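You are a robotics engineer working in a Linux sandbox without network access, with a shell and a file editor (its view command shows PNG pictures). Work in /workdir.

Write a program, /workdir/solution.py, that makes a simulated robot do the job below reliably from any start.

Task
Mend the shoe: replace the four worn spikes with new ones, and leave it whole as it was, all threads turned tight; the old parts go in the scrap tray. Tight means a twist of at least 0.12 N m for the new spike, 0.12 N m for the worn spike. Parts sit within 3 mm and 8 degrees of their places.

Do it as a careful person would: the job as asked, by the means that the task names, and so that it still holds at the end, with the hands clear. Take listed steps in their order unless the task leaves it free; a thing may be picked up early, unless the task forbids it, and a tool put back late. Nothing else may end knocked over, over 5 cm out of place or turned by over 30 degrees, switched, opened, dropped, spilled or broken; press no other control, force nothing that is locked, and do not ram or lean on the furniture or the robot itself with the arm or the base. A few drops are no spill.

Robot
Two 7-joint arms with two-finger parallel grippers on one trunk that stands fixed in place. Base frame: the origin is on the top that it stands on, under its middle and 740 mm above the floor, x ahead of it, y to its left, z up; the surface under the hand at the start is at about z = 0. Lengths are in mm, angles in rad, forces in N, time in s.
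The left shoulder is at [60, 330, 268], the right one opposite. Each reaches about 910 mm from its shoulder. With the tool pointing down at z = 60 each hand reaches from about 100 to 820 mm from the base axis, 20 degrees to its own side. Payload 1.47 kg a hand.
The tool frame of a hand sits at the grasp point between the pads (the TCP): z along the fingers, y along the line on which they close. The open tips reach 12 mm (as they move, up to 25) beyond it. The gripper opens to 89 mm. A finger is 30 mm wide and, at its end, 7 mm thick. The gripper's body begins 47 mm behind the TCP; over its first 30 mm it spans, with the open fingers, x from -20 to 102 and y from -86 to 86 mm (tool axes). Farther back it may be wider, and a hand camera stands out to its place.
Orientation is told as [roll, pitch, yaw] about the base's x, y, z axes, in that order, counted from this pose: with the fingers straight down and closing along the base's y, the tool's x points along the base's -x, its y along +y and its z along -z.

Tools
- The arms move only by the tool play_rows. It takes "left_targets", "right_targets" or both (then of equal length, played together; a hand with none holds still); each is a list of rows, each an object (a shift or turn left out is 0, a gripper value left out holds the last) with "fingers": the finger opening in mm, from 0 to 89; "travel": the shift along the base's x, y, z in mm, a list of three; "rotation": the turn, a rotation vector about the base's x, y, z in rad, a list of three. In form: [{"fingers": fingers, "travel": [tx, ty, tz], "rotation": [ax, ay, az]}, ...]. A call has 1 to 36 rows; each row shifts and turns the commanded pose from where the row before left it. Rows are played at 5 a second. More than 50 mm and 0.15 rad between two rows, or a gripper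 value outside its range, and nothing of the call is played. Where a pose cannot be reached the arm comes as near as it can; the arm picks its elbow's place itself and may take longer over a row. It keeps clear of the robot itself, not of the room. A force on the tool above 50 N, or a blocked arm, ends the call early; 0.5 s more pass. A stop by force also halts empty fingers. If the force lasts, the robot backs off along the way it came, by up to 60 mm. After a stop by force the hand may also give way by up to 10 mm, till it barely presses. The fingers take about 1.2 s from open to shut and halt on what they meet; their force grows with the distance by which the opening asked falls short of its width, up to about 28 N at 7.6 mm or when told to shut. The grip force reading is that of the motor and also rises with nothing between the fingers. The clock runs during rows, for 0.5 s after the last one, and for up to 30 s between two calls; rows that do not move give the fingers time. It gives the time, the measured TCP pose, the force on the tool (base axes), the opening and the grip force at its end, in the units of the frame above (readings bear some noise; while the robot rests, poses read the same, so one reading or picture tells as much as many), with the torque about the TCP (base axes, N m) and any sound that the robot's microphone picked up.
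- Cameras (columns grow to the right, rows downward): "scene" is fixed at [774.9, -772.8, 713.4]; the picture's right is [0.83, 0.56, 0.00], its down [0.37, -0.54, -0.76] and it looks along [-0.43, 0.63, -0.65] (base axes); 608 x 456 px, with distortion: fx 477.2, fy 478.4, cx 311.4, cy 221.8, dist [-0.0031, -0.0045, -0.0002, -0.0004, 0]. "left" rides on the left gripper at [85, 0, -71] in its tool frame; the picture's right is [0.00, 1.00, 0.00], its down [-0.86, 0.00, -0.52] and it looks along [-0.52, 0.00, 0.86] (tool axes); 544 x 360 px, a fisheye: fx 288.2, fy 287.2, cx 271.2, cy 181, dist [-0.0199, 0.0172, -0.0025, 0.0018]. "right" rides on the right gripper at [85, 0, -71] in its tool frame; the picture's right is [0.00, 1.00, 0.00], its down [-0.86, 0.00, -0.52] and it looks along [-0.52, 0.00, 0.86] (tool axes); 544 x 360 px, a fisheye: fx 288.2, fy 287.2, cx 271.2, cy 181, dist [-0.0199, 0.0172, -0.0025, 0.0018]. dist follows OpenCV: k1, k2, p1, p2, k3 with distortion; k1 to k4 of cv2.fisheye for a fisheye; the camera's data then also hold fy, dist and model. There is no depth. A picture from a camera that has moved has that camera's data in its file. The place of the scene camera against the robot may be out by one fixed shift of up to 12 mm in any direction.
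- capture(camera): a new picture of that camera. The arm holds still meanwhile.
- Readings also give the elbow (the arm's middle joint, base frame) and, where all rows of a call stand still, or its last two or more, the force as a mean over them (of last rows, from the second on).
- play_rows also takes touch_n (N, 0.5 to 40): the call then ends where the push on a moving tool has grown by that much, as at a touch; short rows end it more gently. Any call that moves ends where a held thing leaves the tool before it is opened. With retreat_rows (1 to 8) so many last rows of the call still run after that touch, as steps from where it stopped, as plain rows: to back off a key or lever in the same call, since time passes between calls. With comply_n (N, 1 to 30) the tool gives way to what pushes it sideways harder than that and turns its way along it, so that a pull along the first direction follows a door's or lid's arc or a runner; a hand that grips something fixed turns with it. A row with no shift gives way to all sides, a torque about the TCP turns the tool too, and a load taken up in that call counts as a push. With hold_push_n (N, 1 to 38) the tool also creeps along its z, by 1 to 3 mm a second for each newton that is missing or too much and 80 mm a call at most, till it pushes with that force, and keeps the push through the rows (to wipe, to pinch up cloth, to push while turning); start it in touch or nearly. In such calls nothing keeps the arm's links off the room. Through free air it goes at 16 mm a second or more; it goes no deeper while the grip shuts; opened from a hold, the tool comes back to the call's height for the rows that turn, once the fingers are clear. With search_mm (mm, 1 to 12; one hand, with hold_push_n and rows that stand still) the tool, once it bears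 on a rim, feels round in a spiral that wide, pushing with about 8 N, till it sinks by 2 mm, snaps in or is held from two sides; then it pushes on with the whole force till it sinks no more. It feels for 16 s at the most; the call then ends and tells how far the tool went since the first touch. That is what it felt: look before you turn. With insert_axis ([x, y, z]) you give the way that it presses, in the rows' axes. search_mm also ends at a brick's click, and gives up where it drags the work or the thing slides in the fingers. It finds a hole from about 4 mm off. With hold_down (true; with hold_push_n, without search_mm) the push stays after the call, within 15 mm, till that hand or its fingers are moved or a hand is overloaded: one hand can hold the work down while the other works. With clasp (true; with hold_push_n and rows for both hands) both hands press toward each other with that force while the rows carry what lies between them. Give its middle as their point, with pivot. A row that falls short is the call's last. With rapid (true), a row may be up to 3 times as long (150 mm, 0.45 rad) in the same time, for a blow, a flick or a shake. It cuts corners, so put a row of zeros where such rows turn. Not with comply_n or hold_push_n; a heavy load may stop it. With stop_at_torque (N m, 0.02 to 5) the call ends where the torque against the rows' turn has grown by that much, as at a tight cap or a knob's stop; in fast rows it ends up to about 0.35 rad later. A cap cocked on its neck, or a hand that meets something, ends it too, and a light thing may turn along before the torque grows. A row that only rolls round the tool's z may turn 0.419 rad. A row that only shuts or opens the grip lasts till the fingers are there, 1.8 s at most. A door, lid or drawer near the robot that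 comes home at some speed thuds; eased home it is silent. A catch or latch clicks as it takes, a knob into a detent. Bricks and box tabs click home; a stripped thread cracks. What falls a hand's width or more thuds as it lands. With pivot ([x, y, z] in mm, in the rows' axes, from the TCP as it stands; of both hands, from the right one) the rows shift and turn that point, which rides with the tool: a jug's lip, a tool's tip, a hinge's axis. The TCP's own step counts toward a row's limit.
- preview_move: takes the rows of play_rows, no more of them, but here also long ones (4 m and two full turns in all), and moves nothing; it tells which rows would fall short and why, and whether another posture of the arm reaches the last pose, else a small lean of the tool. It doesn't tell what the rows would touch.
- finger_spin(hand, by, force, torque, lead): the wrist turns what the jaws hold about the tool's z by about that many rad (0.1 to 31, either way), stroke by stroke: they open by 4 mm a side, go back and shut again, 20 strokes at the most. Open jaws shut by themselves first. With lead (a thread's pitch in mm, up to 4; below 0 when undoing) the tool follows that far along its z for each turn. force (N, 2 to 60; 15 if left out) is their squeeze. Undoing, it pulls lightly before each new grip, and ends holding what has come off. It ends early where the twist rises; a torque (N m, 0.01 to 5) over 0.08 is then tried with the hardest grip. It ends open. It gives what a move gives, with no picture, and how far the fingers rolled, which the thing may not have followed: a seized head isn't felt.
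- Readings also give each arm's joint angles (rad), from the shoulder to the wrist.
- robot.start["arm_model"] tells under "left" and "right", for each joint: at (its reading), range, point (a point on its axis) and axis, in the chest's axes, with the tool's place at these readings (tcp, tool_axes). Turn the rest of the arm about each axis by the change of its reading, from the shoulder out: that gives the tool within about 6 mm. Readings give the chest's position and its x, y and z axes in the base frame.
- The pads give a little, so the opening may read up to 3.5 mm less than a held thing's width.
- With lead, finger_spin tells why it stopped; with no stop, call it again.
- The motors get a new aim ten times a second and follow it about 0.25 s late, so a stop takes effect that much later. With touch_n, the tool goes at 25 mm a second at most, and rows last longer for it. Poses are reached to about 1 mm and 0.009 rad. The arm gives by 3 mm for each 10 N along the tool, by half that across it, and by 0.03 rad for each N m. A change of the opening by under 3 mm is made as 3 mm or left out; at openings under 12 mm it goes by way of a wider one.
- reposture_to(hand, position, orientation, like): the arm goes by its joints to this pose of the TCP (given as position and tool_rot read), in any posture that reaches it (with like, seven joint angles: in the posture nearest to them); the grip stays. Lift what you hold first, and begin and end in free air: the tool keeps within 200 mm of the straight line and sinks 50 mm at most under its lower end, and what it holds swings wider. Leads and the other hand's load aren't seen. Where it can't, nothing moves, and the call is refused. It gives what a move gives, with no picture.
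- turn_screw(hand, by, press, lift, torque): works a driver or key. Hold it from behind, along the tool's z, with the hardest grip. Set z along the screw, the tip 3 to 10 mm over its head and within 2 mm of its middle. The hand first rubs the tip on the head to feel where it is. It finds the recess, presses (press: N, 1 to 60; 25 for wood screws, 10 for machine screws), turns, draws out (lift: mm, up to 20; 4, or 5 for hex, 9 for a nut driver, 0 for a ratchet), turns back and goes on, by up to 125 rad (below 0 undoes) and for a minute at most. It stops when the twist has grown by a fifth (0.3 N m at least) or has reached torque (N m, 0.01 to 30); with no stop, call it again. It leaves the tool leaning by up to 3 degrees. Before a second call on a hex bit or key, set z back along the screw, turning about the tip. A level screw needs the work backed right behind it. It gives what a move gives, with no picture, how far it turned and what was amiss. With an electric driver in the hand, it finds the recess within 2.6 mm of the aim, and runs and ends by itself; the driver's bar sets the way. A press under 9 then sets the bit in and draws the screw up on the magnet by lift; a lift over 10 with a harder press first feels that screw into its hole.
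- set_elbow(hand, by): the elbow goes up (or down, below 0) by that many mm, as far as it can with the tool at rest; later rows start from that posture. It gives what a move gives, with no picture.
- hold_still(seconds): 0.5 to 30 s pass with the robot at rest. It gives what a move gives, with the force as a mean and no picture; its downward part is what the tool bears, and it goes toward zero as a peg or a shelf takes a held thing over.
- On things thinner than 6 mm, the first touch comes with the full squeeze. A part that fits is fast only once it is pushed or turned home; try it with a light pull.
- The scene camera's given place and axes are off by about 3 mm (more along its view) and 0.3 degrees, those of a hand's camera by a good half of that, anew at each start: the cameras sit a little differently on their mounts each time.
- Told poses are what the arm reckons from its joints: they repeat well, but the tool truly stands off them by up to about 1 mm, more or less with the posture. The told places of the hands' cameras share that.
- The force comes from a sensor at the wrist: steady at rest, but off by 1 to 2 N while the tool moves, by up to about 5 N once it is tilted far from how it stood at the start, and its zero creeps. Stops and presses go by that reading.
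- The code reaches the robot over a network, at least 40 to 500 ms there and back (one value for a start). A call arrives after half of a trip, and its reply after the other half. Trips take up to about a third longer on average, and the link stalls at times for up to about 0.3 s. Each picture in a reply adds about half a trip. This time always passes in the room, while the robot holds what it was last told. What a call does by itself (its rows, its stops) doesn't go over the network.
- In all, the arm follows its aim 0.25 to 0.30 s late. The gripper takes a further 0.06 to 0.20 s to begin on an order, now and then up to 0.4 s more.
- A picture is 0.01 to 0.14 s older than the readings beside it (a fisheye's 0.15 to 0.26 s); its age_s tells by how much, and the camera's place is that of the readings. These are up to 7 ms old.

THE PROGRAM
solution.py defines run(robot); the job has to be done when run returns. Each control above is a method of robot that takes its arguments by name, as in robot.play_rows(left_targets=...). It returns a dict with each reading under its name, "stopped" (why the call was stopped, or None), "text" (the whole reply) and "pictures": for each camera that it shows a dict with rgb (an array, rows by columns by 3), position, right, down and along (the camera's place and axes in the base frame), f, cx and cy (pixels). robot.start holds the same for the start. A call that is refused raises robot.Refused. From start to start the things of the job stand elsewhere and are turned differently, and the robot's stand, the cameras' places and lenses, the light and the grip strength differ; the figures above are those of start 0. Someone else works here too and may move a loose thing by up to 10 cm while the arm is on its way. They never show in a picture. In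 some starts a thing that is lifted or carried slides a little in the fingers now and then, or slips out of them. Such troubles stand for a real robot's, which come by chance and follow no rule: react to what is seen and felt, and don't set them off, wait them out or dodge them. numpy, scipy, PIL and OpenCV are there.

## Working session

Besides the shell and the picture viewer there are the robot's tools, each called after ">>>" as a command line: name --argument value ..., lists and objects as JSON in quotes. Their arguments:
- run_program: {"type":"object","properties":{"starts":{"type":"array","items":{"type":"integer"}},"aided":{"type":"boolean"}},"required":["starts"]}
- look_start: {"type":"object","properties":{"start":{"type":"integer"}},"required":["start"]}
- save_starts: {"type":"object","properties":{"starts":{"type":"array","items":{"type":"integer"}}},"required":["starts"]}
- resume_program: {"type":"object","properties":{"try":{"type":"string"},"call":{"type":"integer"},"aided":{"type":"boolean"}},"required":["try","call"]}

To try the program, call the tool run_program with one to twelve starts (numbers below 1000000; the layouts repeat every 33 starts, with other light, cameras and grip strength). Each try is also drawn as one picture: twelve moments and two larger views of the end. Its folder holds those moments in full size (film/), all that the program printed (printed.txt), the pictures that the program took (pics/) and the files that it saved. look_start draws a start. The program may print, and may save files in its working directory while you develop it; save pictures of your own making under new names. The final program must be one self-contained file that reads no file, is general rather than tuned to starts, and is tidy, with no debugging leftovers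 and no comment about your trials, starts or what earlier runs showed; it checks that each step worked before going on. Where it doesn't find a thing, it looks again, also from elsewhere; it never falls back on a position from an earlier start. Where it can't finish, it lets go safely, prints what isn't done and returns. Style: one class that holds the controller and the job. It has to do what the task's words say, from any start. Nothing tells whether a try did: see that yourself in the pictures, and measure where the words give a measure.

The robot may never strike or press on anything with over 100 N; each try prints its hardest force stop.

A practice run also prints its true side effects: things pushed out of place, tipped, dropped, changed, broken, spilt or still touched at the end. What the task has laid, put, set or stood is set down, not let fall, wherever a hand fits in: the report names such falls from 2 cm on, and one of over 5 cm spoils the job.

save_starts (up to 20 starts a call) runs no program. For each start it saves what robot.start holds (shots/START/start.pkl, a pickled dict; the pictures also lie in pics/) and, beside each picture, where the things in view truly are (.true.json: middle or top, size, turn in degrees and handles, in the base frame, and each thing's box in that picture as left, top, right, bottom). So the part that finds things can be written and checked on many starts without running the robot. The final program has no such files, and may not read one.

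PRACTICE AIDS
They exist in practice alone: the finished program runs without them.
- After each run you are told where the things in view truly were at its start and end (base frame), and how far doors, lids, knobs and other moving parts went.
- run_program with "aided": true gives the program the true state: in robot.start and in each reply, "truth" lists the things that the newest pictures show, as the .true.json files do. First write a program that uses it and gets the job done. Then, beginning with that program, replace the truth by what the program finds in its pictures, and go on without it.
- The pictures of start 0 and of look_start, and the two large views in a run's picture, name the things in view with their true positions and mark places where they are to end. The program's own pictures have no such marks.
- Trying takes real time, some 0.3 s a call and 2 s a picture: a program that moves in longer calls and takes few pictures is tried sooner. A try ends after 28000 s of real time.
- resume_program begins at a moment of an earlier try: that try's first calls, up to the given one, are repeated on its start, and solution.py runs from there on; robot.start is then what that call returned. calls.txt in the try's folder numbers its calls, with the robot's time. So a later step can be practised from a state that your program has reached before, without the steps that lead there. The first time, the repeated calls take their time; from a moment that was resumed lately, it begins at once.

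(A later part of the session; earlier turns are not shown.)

View /workdir/v/a.png

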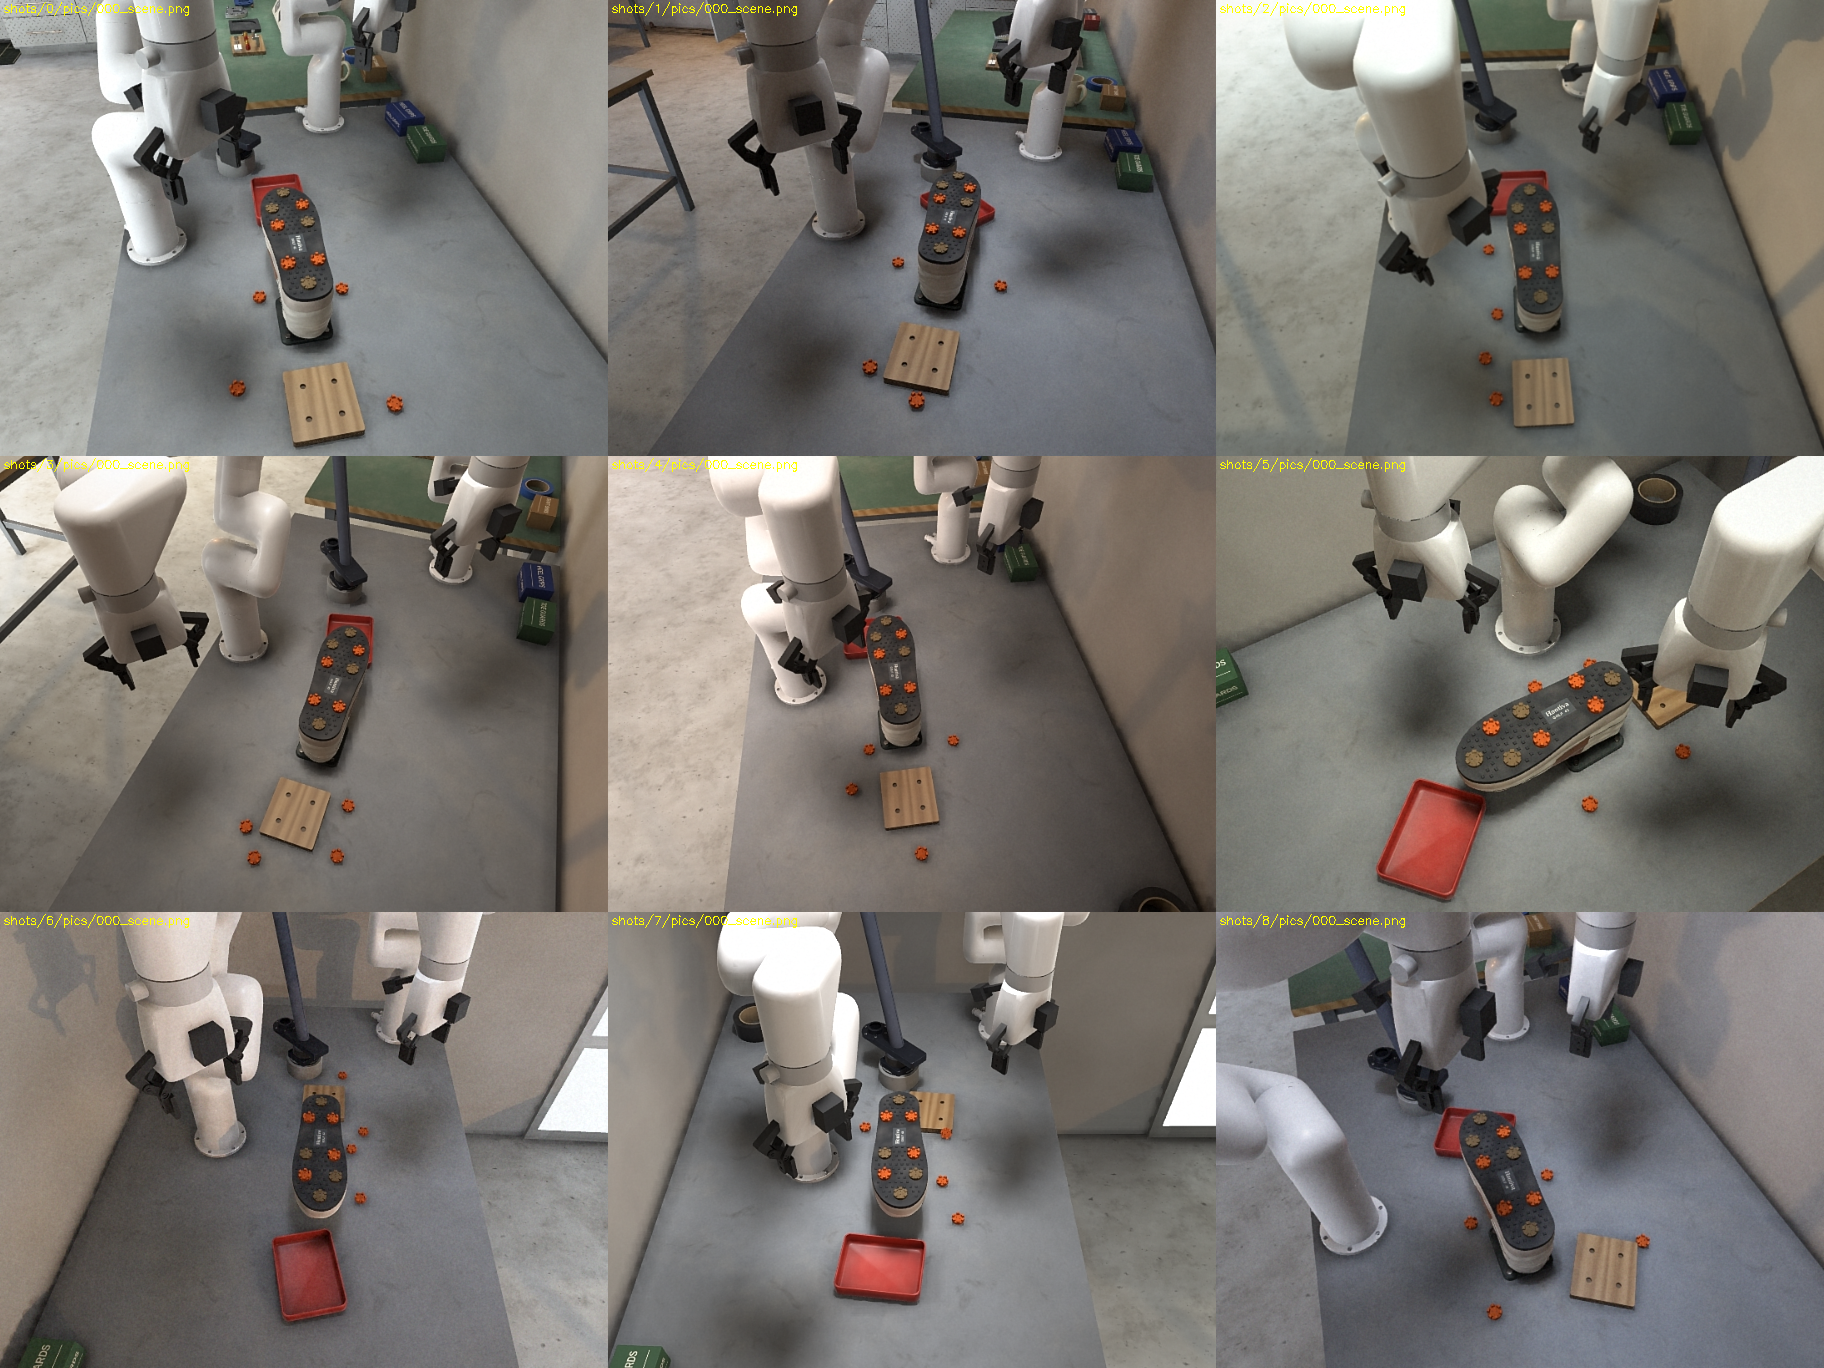

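View /workdir/v/b.png

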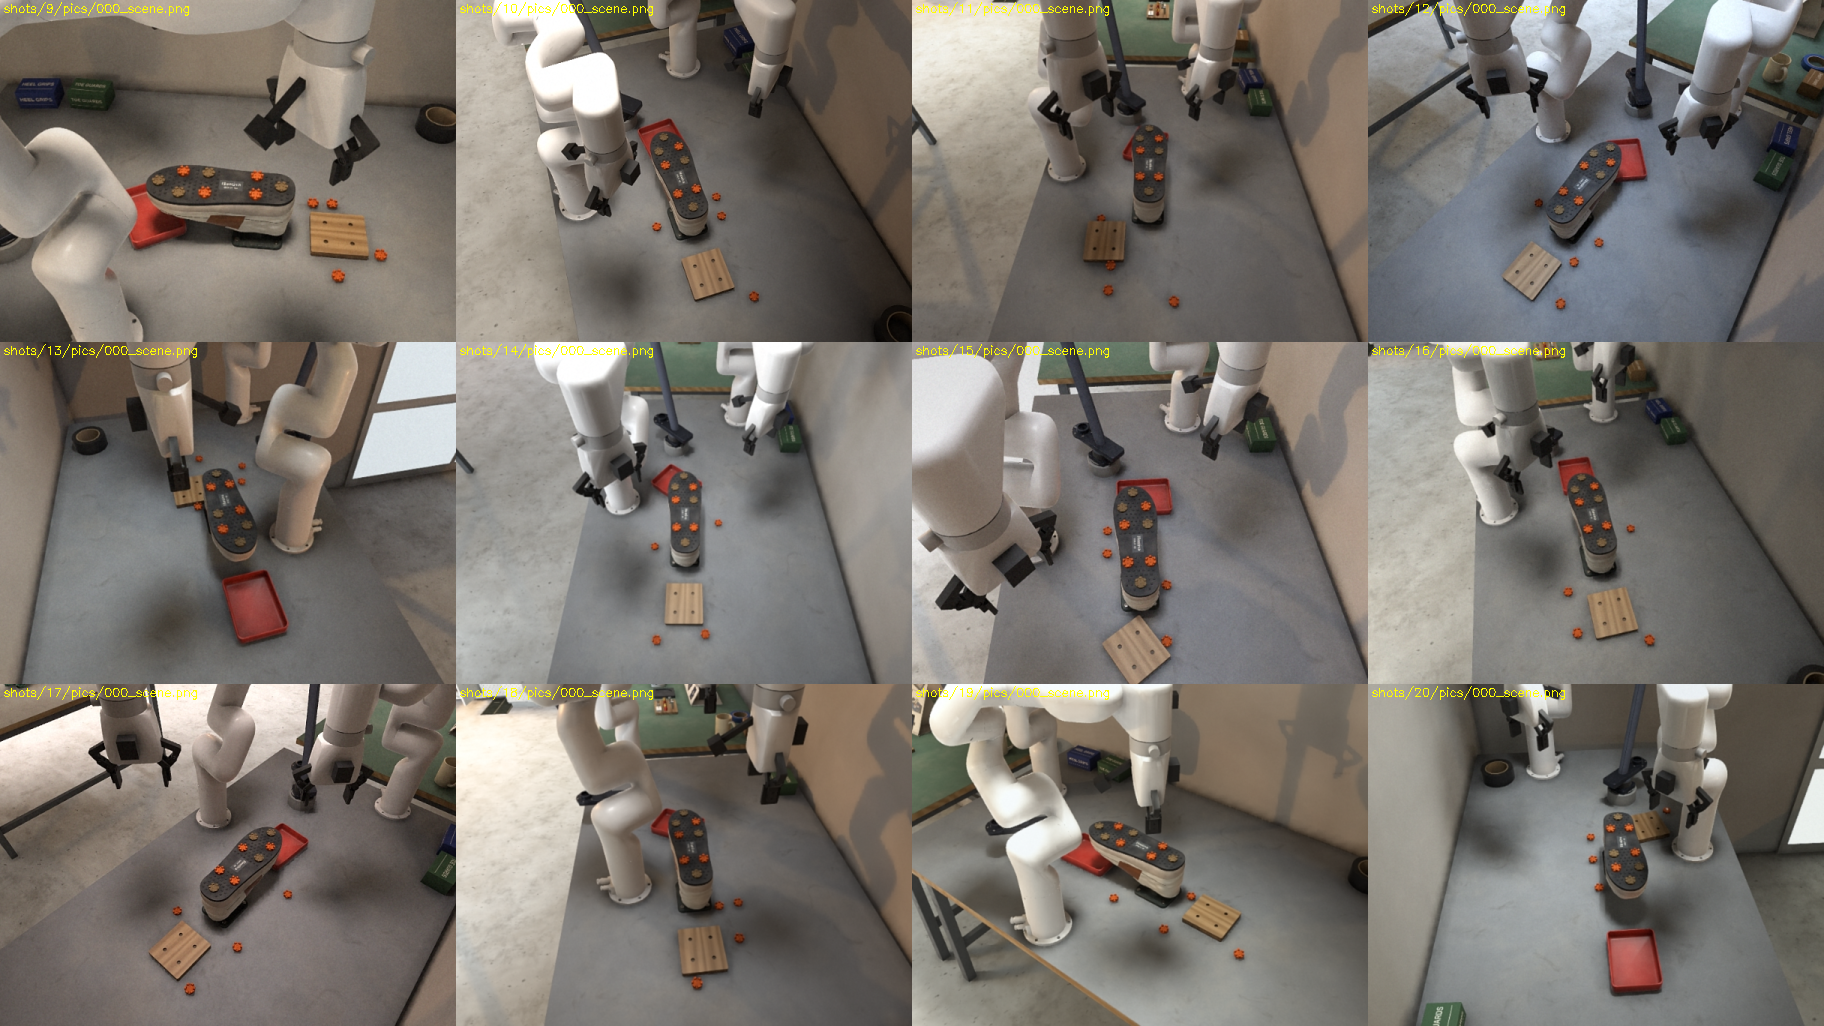

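View /workdir/v/c.png

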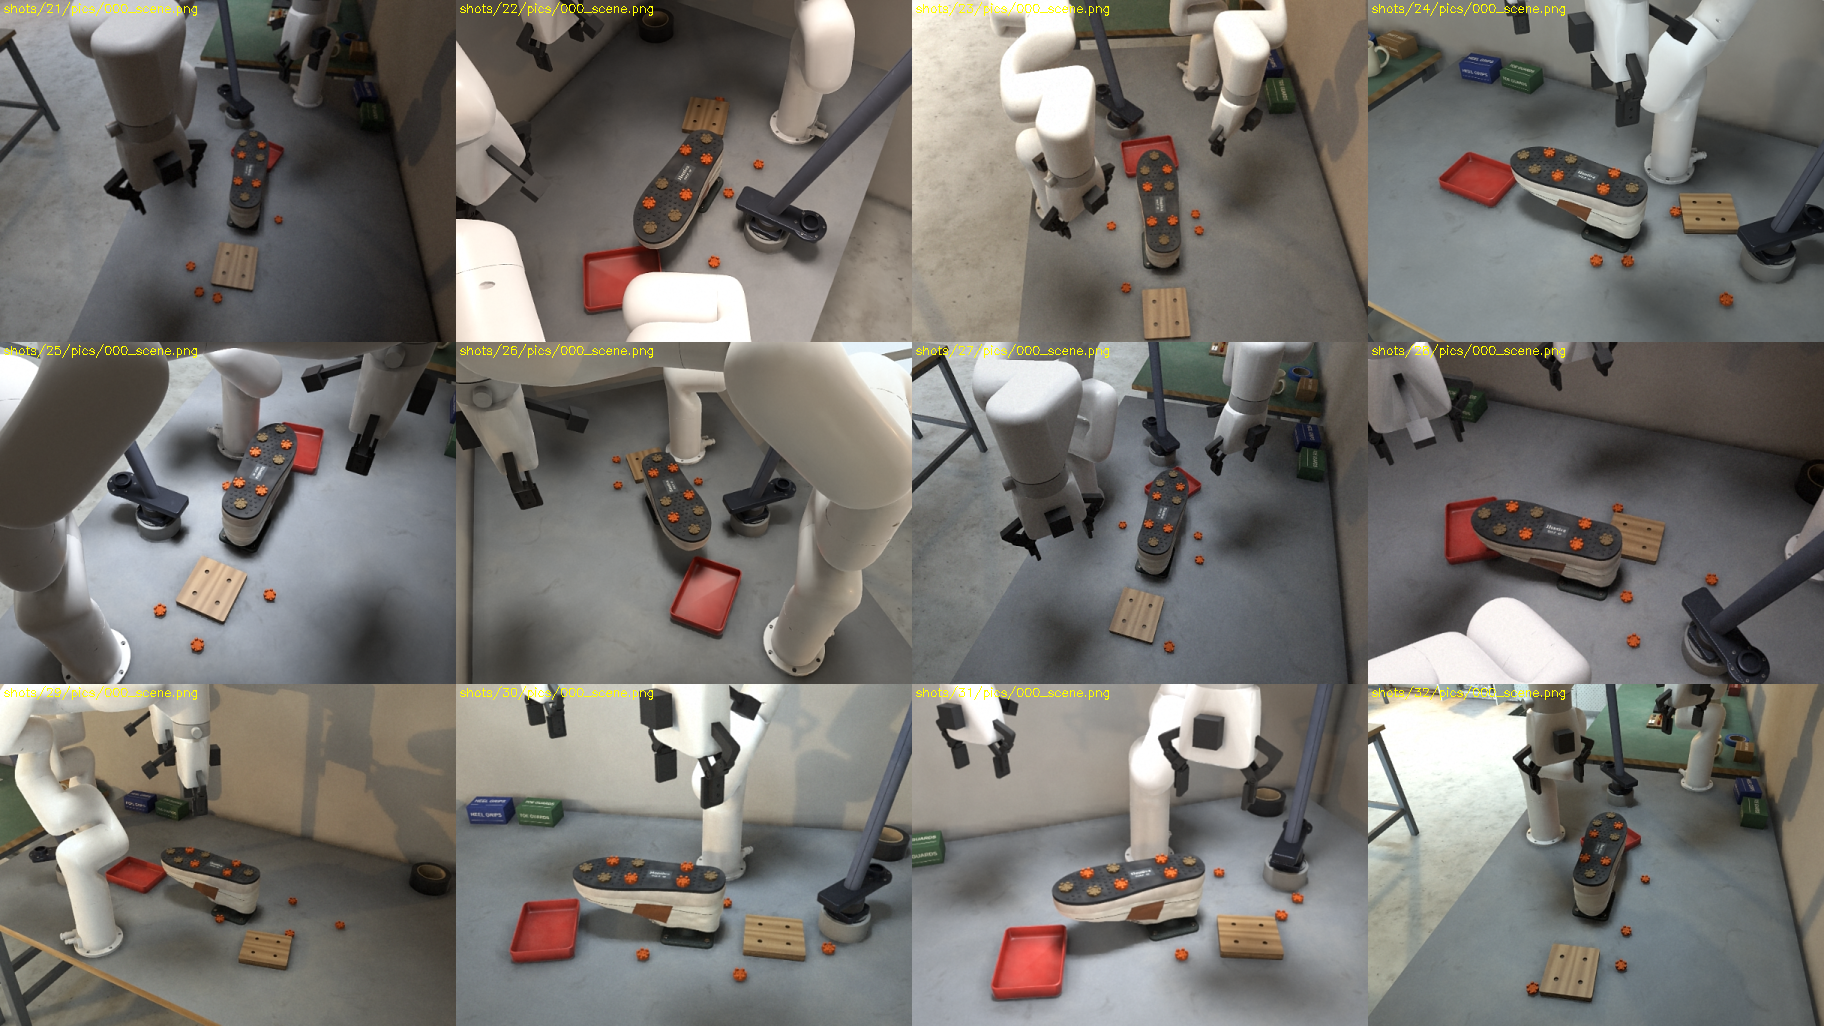

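>>> save_starts --starts '[33,40,53,55,62,66,73,86,88,1000,2001,50002]'

```text
shots/33: start.pkl, pics/000_scene.true.json, pics/000_right.true.json, pics/000_left.true.json
shots/40: start.pkl, pics/000_scene.true.json, pics/000_right.true.json, pics/000_left.true.json
shots/53: start.pkl, pics/000_scene.true.json, pics/000_right.true.json, pics/000_left.true.json
shots/55: start.pkl, pics/000_scene.true.json, pics/000_right.true.json, pics/000_left.true.json
shots/62: start.pkl, pics/000_scene.true.json, pics/000_right.true.json, pics/000_left.true.json
shots/66: start.pkl, pics/000_scene.true.json, pics/000_right.true.json, pics/000_left.true.json
shots/73: start.pkl, pics/000_scene.true.json, pics/000_right.true.json, pics/000_left.true.json
shots/86: start.pkl, pics/000_scene.true.json, pics/000_right.true.json, pics/000_left.true.json
shots/88: start.pkl, pics/000_scene.true.json, pics/000_right.true.json, pics/000_left.true.json
shots/1000: start.pkl, pics/000_scene.true.json, pics/000_right.true.json, pics/000_left.true.json
shots/2001: start.pkl, pics/000_scene.true.json, pics/000_right.true.json, pics/000_left.true.json
shots/50002: start.pkl, pics/000_scene.true.json, pics/000_right.true.json, pics/000_left.true.json
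```

```bash
cd /workdir; cat > truth.py <<'E'
import json,pickle
def things(s):
    th={}
    for c in ['scene','left','right']:
        for t in json.load(open(f'shots/{s}/pics/000_{c}.true.json'))['things']:
            th.setdefault((t['name'],tuple(t.get('centre',t.get('top')))),t)
    return list(th.values())
if __name__=='__main__':
  import sys
  for s in map(int,sys.argv[1:]):
    th=things(s)
    d=pickle.load(open(f'shots/{s}/start.pkl','rb'))
    print('==',s,s%33,d['left_position'],d['right_position'],d['pictures']['scene']['position'])
    for n in ['new spike','scrap tray','spike block']:
        L=[t for t in th if t['name']==n and t['centre'][2]<100]
        print('  ',n,[(*[int(x) for x in t['centre']],int(t['yaw']))+((t['tilt'],) if t.get('tilt') else ()) for t in L])
E
python3 truth.py 0 33 66 7 40 73 20 53 86 22 55 88 29 62 1000 10 2001 21 50002
python3 - <<'E'
import cv2,json,numpy as np
out=[]
for s in [7,40,73,20,53,22,55,29,0,9,30,31]:
  for c in ['scene','left','right']:
    im=cv2.imread(f'/workdir/shots/{s}/pics/000_{c}.png')
    for t in json.load(open(f'/workdir/shots/{s}/pics/000_{c}.true.json'))['things']:
        if t['name']=='new spike' and (t['tilt'] or (s in(9,30,31) and t['centre'][2]<50 and c=='scene')):
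            b=t['box'];x=(b[0]+b[2])//2;y=(b[1]+b[3])//2
            p=cv2.getRectSubPix(im,(48,48),(x,y)); p=cv2.resize(p,None,fx=5,fy=5,interpolation=cv2.INTER_CUBIC)
            cv2.putText(p,f"{s} {c} {t['tilt']}",(2,12),0,.5,(0,255,255)); out.append(p)
while len(out)%6: out.append(out[0]*0)
cv2.imwrite('/workdir/v/a.png',np.vstack([np.hstack(out[i:i+6]) for i in range(0,len(out),6)]))
E
```

```text
== 0 0 [391.6, -10.5, 396.3] [376.5, -433.9, 372.7] [ 774.9 -772.8  713.4]
   new spike [(659, -372, 7, 9), (342, -323, 7, -84), (435, -494, 7, -92), (462, -214, 7, -110)]
   scrap tray [(191, -64, 15, -45)]
   spike block [(562, -435, 8, -45)]
== 33 0 [391.6, -11.6, 384.7] [433.6, -499.6, 366.9] [ 897.  -555.4  790.7]
   new spike [(659, -372, 7, 9), (342, -323, 7, -84), (435, -494, 7, -92), (462, -214, 7, -110)]
   scrap tray [(191, -64, 15, -45)]
   spike block [(562, -435, 8, -45)]
== 66 0 [390.0, -34.0, 326.8] [344.2, -474.5, 358.1] [ 770.  -617.2  862.8]
   new spike [(659, -372, 7, 9), (342, -323, 7, -84), (435, -494, 7, -92), (462, -214, 7, -110)]
   scrap tray [(191, -64, 15, -45)]
   spike block [(562, -435, 8, -45)]
== 7 7 [384.2, -71.0, 347.6] [356.0, -492.6, 406.5] [ 862.6 -806.2 1048.8]
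   new spike [(400, -218, 7, -167), (221, -63, 11, -108, 51), (310, -170, 7, 99), (74, -180, 7, 33)]
   scrap tray [(374, -408, 15, -142)]
   spike block [(146, -38, 8, 130)]
== 40 7 [389.8, -37.7, 302.8] [321.1, -391.5, 395.5] [ 736.8 -641.1  765.5]
   new spike [(400, -218, 7, -167), (221, -63, 11, -108, 51), (310, -170, 7, 99), (74, -180, 7, 33)]
   scrap tray [(374, -408, 15, -142)]
   spike block [(146, -38, 8, 130)]
== 73 7 [316.3, -50.8, 386.3] [433.9, -474.4, 426.7] [ 771.6 -744.9  603.8]
   new spike [(400, -218, 7, -167), (221, -63, 11, -108, 51), (310, -170, 7, 99), (74, -180, 7, 33)]
   scrap tray [(374, -408, 15, -142)]
   spike block [(146, -38, 8, 130)]
== 20 20 [335.1, 404.4, 350.7] [391.4, 14.2, 410.2] [1051.2  819.   988.6]
   new spike [(230, 62, 7, 5), (-38, 165, 7, -151, 180), (301, 134, 7, 175), (374, 223, 7, -175)]
   scrap tray [(502, 446, 15, -135)]
   spike block []
== 53 20 [278.9, 411.4, 424.8] [389.3, 32.4, 349.9] [839.9 560.3 827.2]
   new spike [(230, 62, 7, 5), (-38, 165, 7, -151, 180), (301, 134, 7, 175), (374, 223, 7, -175)]
   scrap tray []
   spike block []
== 86 20 [412.6, 445.4, 413.7] [315.6, 57.7, 380.5] [861.2 342.4 877.7]
   new spike [(231, 62, 7, 5), (-38, 165, 7, -151, 180), (301, 134, 7, 175), (374, 223, 7, -175)]
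   scrap tray [(502, 445, 15, -135)]
   spike block []
== 22 22 [328.3, 325.4, 359.3] [462.2, 23.2, 352.5] [-76.1 510.2 897.4]
   new spike [(118, -51, 7, 88), (89, -163, 7, -53), (69, 122, 7, 14), (272, -314, 11, -50, 51)]
   scrap tray [(218, 247, 15, 38)]
   spike block []
== 55 22 [273.1, 280.1, 428.0] [318.2, 34.6, 372.3] [ 384.4 -655.6  758.4]
   new spike [(118, -51, 7, 88), (89, -163, 7, -53), (69, 122, 7, 14), (272, -314, 11, -50, 51)]
   scrap tray [(218, 247, 15, 38)]
   spike block []
== 88 22 [338.2, 315.8, 386.6] [461.2, -37.5, 355.7] [ 380.5 -568.4  837.5]
   new spike [(118, -51, 7, 88), (89, -163, 7, -53), (69, 122, 7, 14), (272, -314, 11, -50, 51)]
   scrap tray [(218, 247, 15, 38)]
   spike block [(277, -242, 8, -73)]
== 29 29 [314.5, -59.7, 391.0] [319.3, -409.1, 405.1] [  135.3 -1333.8   835.6]
   new spike [(613, -326, 7, 99), (386, -344, 7, 39, 4), (694, -464, 7, -103), (549, -457, 7, 4)]
   scrap tray [(191, -64, 15, -45)]
   spike block [(468, -495, 8, -30)]
== 62 29 [390.8, -21.9, 378.2] [386.5, -486.4, 328.1] [ 897.5 -706.2  784.5]
   new spike [(613, -326, 7, 99), (386, -344, 7, 39, 4), (694, -464, 7, -103), (549, -457, 7, 4)]
   scrap tray [(191, -64, 15, -45)]
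   spike block [(468, -495, 8, -30)]
== 1000 10 [384.8, -76.1, 370.6] [375.2, -452.8, 361.9] [ 752.4 -705.5 1247.7]
   new spike [(451, -185, 7, -76), (410, -133, 7, -132), (301, -301, 7, -167), (626, -365, 7, -63)]
   scrap tray [(176, -30, 15, 142)]
   spike block [(491, -364, 8, -45)]
== 10 10 [463.1, -7.3, 327.4] [305.9, -438.0, 383.4] [ 670.  -838.4 1186.4]
   new spike [(451, -185, 7, -76), (410, -133, 7, -132), (301, -301, 7, -167), (626, -365, 7, -63)]
   scrap tray [(176, -30, 15, 142)]
   spike block [(491, -364, 8, -45)]
== 2001 21 [314.8, -59.6, 404.6] [407.6, -454.2, 402.8] [ 869.8 -267.1  877.7]
   new spike [(449, -173, 7, 28), (534, -451, 7, 6), (494, -480, 7, -64), (422, -463, 7, -143)]
   scrap tray [(194, -53, 15, 22)]
   spike block [(491, -364, 8, -45)]
== 21 21 [317.2, -46.4, 401.6] [453.7, -486.1, 390.7] [ 787.8 -585.2  818.4]
   new spike [(449, -173, 7, 28), (534, -451, 7, 6), (494, -480, 7, -64), (422, -463, 7, -143)]
   scrap tray [(194, -53, 15, 22)]
   spike block [(491, -364, 8, -45)]
== 50002 7 [462.0, -18.5, 356.2] [364.2, -527.3, 377.8] [ 905.7 -866.2  997.4]
   new spike [(400, -218, 7, -167), (221, -63, 11, -108, 51), (310, -170, 7, 99), (74, -180, 7, 33)]
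   scrap tray [(374, -408, 15, -142)]
   spike block []Traceback (most recent call last):
  File "<stdin>", line 8, in <module>
KeyError: 'box'
```

View /workdir/v/a.png

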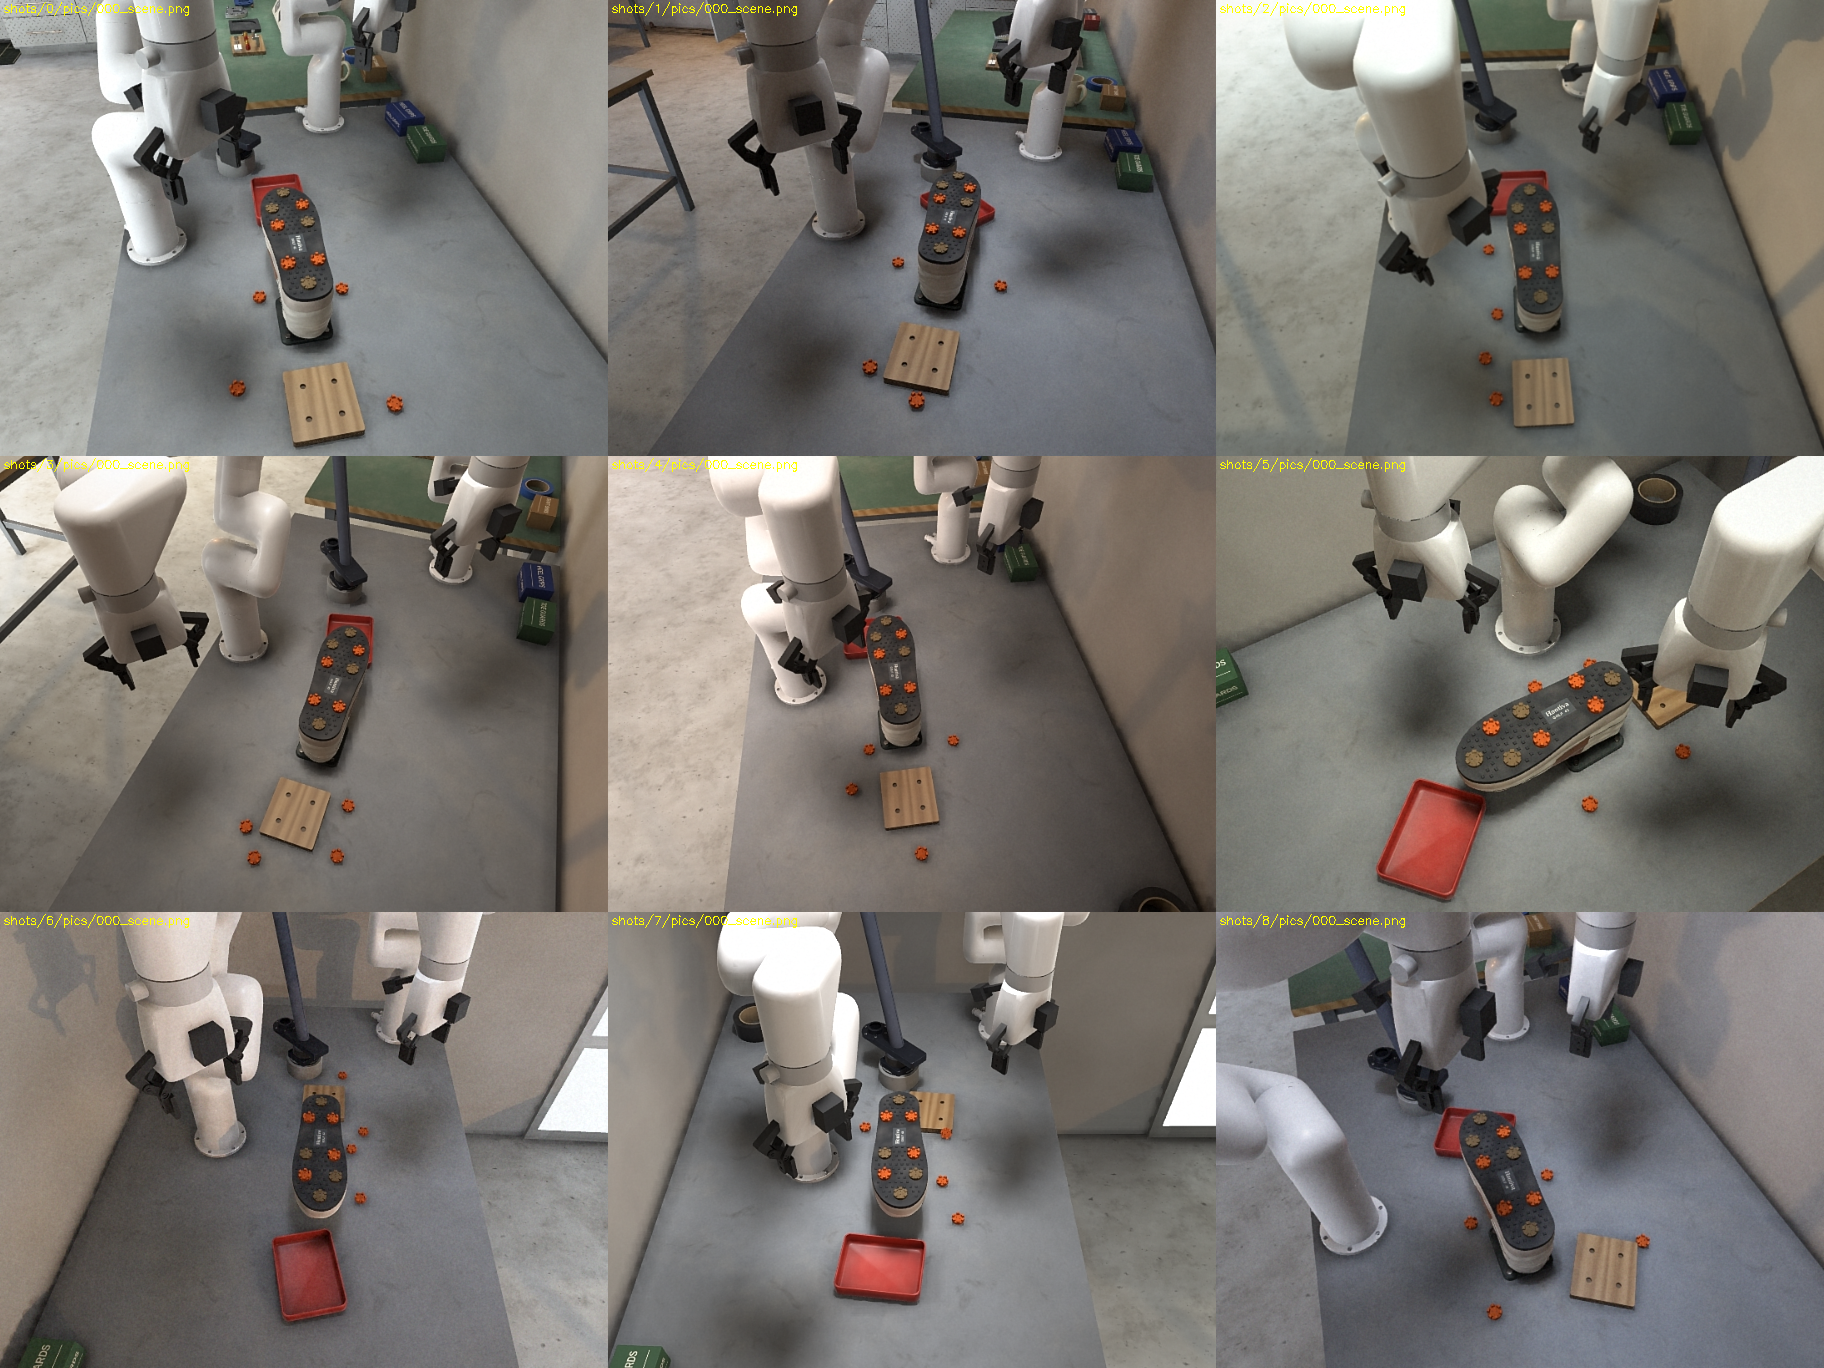

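```bash
cd /workdir; python3 - <<'E'
import cv2,json,numpy as np
out=[]
for s in [7,40,73,20,53,86,22,55,88,29,62,0,9,30,31]:
  for c in ['scene','left','right']:
    im=cv2.imread(f'/workdir/shots/{s}/pics/000_{c}.png')
    for t in json.load(open(f'/workdir/shots/{s}/pics/000_{c}.true.json'))['things']:
        if 'box' in t and t['name']=='new spike' and (t['tilt'] or (s in(9,30,31) and t['centre'][2]<50 and c=='scene')):
            b=t['box'];x=(b[0]+b[2])//2;y=(b[1]+b[3])//2
            p=cv2.getRectSubPix(im,(48,48),(x,y)); p=cv2.resize(p,None,fx=4,fy=4,interpolation=cv2.INTER_CUBIC)
            cv2.putText(p,f"{s} {c} {t['tilt']}",(2,12),0,.5,(0,255,255)); out.append(p)
while len(out)%7: out.append(out[0]*0)
cv2.imwrite('/workdir/v/a.png',np.vstack([np.hstack(out[i:i+7]) for i in range(0,len(out),7)]))
E
```

```text
(no output)
```

View /workdir/v/a.png

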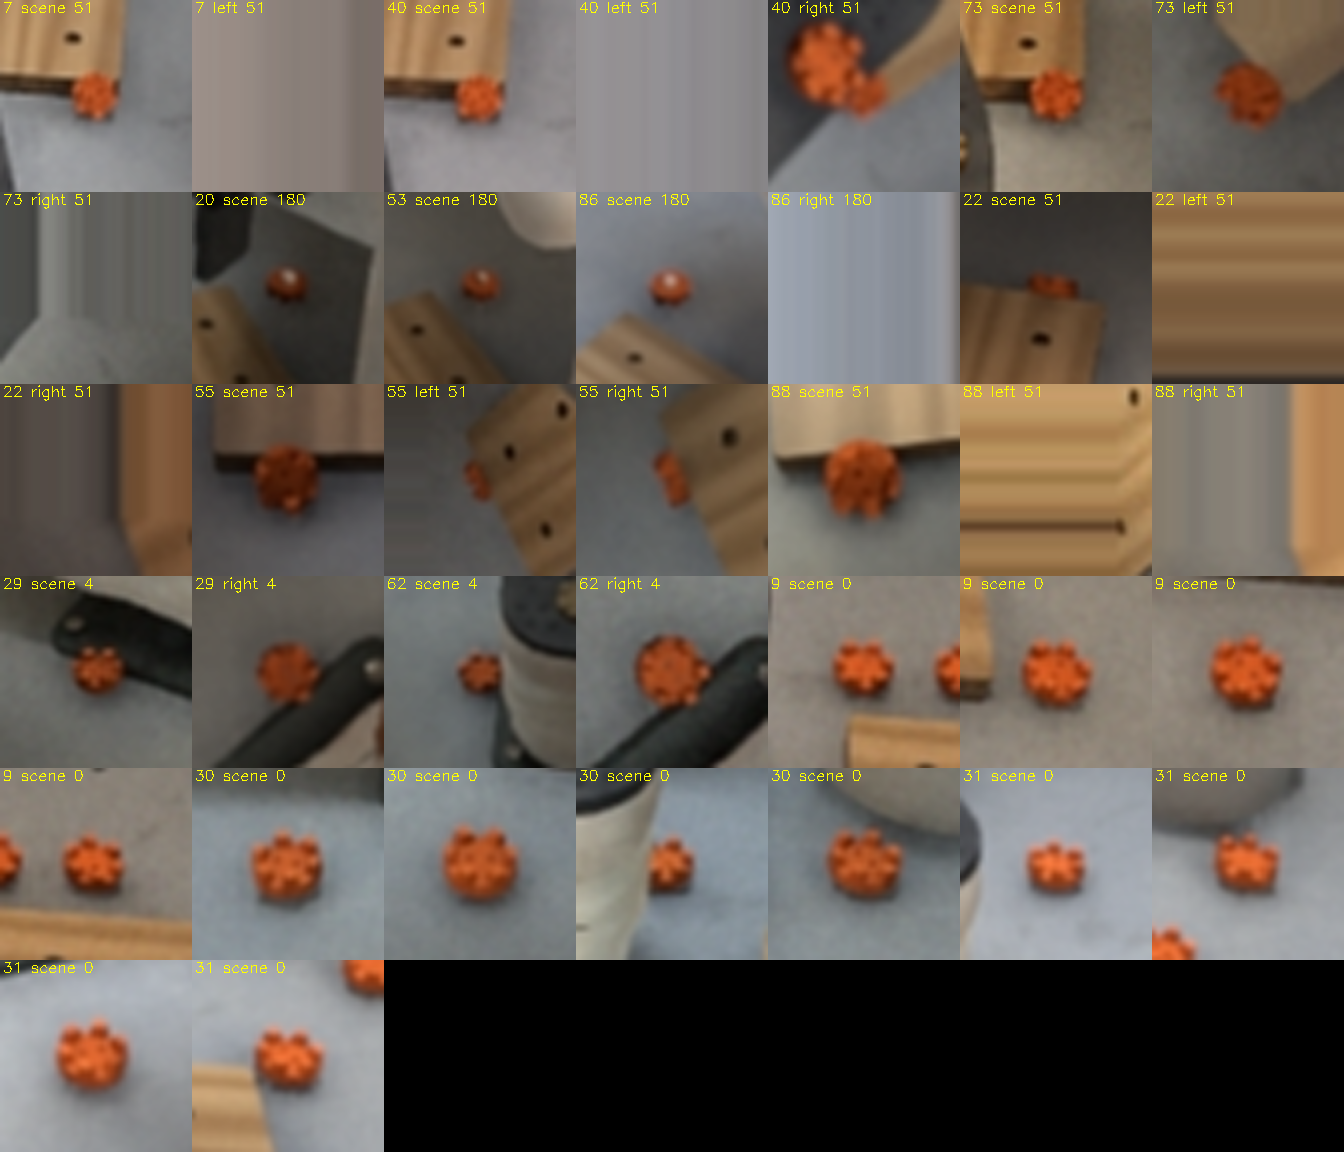

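```bash
cd /workdir; cat > base.py <<'E'
import numpy as np, cv2, pickle, time
from scipy.spatial.transform import Rotation as Rot
R0=np.diag([-1.,1.,-1.])
def rpy2R(r): return Rot.from_euler('xyz',r).as_matrix()@R0
def down(yaw): return rpy2R([0,0,yaw])
class B:
    def __init__(s,robot):
        s.r=robot; s.last=robot.start; s.n=0; s.log=[]
    def keep(s,o,tag=''):
        s.last=o; s.n+=1
        h=getattr(s,'h','right')
        extra=[l for l in o['text'].split('\n') if not l.startswith(('left_','right_','chest','time'))]
        print(s.n,tag,'t',o['time'],'p',o[h+'_position'],'r',o[h+'_tool_rot'],'F',o[h+'_force'],'T',o[h+'_torque'],'w',o[h+'_grip_width'],o[h+'_grasp_force'],'j7',o[h+'_joint angles'][6],'stop',o['stopped'],list(o.get('pictures',{})),[e[:400] for e in extra])
        return o
    def pose(s,h): return np.array(s.last[h+'_position']),rpy2R(s.last[h+'_tool_rot'])
    def move(s,h,p,R=None,fingers=None,step=40,rs=0.14,**kw):
        s.h=h
        p0,Ra=s.pose(h)
        if R is None: R=Ra
        d=np.array(p,float)-p0; rv=Rot.from_matrix(R@Ra.T).as_rotvec()
        n=int(max(1,np.ceil(np.linalg.norm(d)/step),np.ceil(np.linalg.norm(rv)/rs)))
        row={'travel':(d/n).tolist(),'rotation':(rv/n).tolist()}
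        if fingers is not None: row['fingers']=fingers
        while n>0:
            k=min(n,36); n-=k
            o=s.keep(s.r.play_rows(**{h+'_targets':[row]*k},**kw),'move %s'%np.round(p,1))
            if o['stopped']: break
        return o
    def grip(s,h,w):
        s.h=h
        return s.keep(s.r.play_rows(**{h+'_targets':[{'fingers':w}]}),'grip %s'%w)
    def cap(s,c,name):
        o=s.r.capture(camera=c)
        rec=dict(pic=o['pictures'][c],read={k:v for k,v in s.last.items() if k not in('pictures','text')},truth=o.get('truth'))
        pickle.dump(rec,open(name+'.pkl','wb'))
        print('cap',name,list(o.keys()) if s.n<3 else '')
        return o
    def spin(s,h,**kw):
        s.h=h
        return s.keep(s.r.finger_spin(hand=h,**kw),'spin %s'%kw)
E
cat > e1.py <<'E'
def run(robot):
    b=B(robot); h='right'
    print(robot.start.keys()); print(dir(robot))
    import os; print(os.getcwd())
    W=np.array([470.3,-338.9,140.])
    b.move(h,[470,-339,260],down(0)); b.cap(h,'a1')
    b.move(h,[470.3,-338.9,185],down(0)); b.cap(h,'a2')
    b.grip(h,40); b.cap(h,'a3')
    b.grip(h,25); b.cap(h,'a4')
    b.grip(h,0); b.cap(h,'a5')
    # closed tip onto the sole beside the spike
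    b.move(h,[400,-262,175],down(0))
    b.move(h,[400,-262,145],touch_n=3,step=3)
    b.move(h,[400,-262,185])
    b.grip(h,25)
    b.move(h,[400,-262,145],touch_n=3,step=3)
    b.move(h,[400,-262,185])
    b.move(h,[435,-494,200],down(0),fingers=60)
    b.move(h,[435,-494,60],down(0)); b.cap(h,'a6')
    b.move(h,[435,-494,35],down(0)); b.cap(h,'a7')
    b.move(h,[435,-494,120],down(0))
    # side view
    b.move(h,[435-30,-494,60],rpy2R([0,-0.5,0]),fingers=89); b.cap(h,'a8')
    b.move(h,[380,-560,80],down(0),fingers=0)
    b.move(h,[380,-560,40],down(0))
    b.move(h,[380,-560,5],touch_n=3,step=3)
    for w in (25,33,45,89):
        b.move(h,[380,-560,40],down(0)); b.grip(h,w)
        b.move(h,[380,-560,5],touch_n=3,step=3)
    b.move(h,[380,-560,200],down(0))
E
cat base.py e1.py > solution.py
```

```text
(no output)
```

>>> run_program --starts '[0]' --aided true

```text
start 0: the program ran to its end; ended at 54 s after 40 calls; force stops 0; side effects: none; picture: runs/004_start0/film.png
truly, at the start (base frame, mm): new spike middle [659.0, -372.0, 7.0], turned 9.0 degrees; new spike middle [342.0, -323.0, 7.0], turned -84.0 degrees; new spike middle [344.0, -179.0, 141.0], turned -45.0 degrees; new spike middle [342.0, -255.0, 141.0], turned -45.0 degrees; new spike middle [435.0, -494.0, 7.0], turned -92.0 degrees; new spike middle [416.0, -322.0, 141.0], turned -45.0 degrees; new spike middle [452.0, -286.0, 141.0], turned -45.0 degrees; new spike middle [462.0, -214.0, 7.0], turned -110.0 degrees; worn spike middle [290.0, -168.0, 140.0], turned -45.0 degrees; worn spike middle [303.0, -221.0, 140.0], turned -45.0 degrees; worn spike middle [382.0, -215.0, 140.0], turned -45.0 degrees; worn spike middle [470.0, -339.0, 140.0], turned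 -45.0 degrees; scrap top [191.0, -64.0, 4.0], turned -45.0 degrees; spike block middle [562.0, -435.0, 8.0], turned -45.0 degrees; scrap tray middle [191.0, -64.0, 15.0], turned -45.0 degrees
truly, at the end (base frame, mm): new spike middle [659.0, -372.0, 7.0], turned 9.0 degrees; new spike middle [342.0, -323.0, 7.0], turned -84.0 degrees; new spike middle [344.0, -179.0, 141.0], turned -45.0 degrees; new spike middle [342.0, -255.0, 141.0], turned -45.0 degrees; new spike middle [435.0, -494.0, 7.0], turned -92.0 degrees; new spike middle [416.0, -322.0, 141.0], turned -45.0 degrees; new spike middle [452.0, -286.0, 141.0], turned -45.0 degrees; new spike middle [462.0, -214.0, 7.0], turned -110.0 degrees; worn spike middle [290.0, -168.0, 140.0], turned -45.0 degrees; worn spike middle [303.0, -221.0, 140.0], turned -45.0 degrees; worn spike middle [382.0, -215.0, 140.0], turned -45.0 degrees; worn spike middle [470.0, -339.0, 140.0], turned -45.0 degrees; scrap top [191.0, -64.0, 4.0], turned -45.0 degrees; spike block middle [562.0, -435.0, 8.0], turned -45.0 degrees; scrap tray middle [191.0, -64.0, 15.0], turned -45.0 degrees
asked; the commanded pose now lies on the row's line, as far along as the tool got [] ["right joints allow a turn about the tool's z of: [0.524, -6.283]", "stopped in row 7 (right hand): the force on the tool changed by as much as was asked; the commanded pose now lies on the row's line, as far along as the tool got"]
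26 move [ 380 -560   40] t 43.1 p [380.0, -560.4, 40.1] r [-0.002, 0.0, -0.001] F [-0.3, 0.2, -0.3] T [-0.04, -0.04, -0.01] w 32.7 0.1 j7 2.594 stop None [] ["right joints allow a turn about the tool's z of: [0.524, -6.283]"]
27 grip 45 t 44.5 p [380.1, -560.3, 40.0] r [-0.002, 0.0, -0.001] F [-0.1, 0.4, -0.4] T [-0.07, -0.02, -0.01] w 44.9 0.1 j7 2.594 stop None [] ["right joints allow a turn about the tool's z of: [0.524, -6.283]"]
28 move [ 380 -560    5] t 46.6 p [380.2, -560.0, 22.9] r [0.0, 0.002, 0.0] F [-0.4, 0.2, 0.6] T [-0.01, -0.03, -0.01] w 44.9 0.4 j7 2.625 stop stopped in row 8 (right hand): the force on the tool changed by as much as was asked; the commanded pose now lies on the row's line, as far along as the tool got [] ["right joints allow a turn about the tool's z of: [0.524, -6.283]", "stopped in row 8 (right hand): the force on the tool changed by as much as was asked; the commanded pose now lies on the row's line, as far along as the tool got"]
29 move [ 380 -560   40] t 47.7 p [380.4, -560.0, 40.1] r [-0.002, 0.0, 0.0] F [-0.2, -0.1, -0.3] T [0.0, -0.02, -0.01] w 44.9 0.1 j7 2.592 stop None [] ["right joints allow a turn about the tool's z of: [0.524, -6.283]"]
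30 grip 89 t 49.2 p [380.3, -560.2, 40.0] r [-0.002, 0.0, -0.001] F [-0.3, 0.0, -0.4] T [0.0, -0.04, -0.01] w 88.8 0.0 j7 2.592 stop None [] ["right joints allow a turn about the tool's z of: [0.524, -6.283]"]
31 move [ 380 -560    5] t 52.3 p [379.8, -559.7, 11.9] r [0.0, 0.0, 0.0] F [-0.3, 0.1, 0.5] T [0.02, -0.03, 0.01] w 88.8 0.2 j7 2.642 stop stopped in row 12 (right hand): the force on the tool changed by as much as was asked; the commanded pose now lies on the row's line, as far along as the tool got [] ["right joints allow a turn about the tool's z of: [0.524, -6.283]", "stopped in row 12 (right hand): the force on the tool changed by as much as was asked; the commanded pose now lies on the row's line, as far along as the tool got"]
32 move [ 380 -560  200] t 54.0 p [379.6, -560.0, 199.7] r [-0.002, -0.002, 0.0] F [-0.7, 0.2, -0.5] T [-0.04, -0.1, -0.01] w 88.8 0.1 j7 2.452 stop None [] ["right joints allow a turn about the tool's z of: [0.698, -5.585]"]
```

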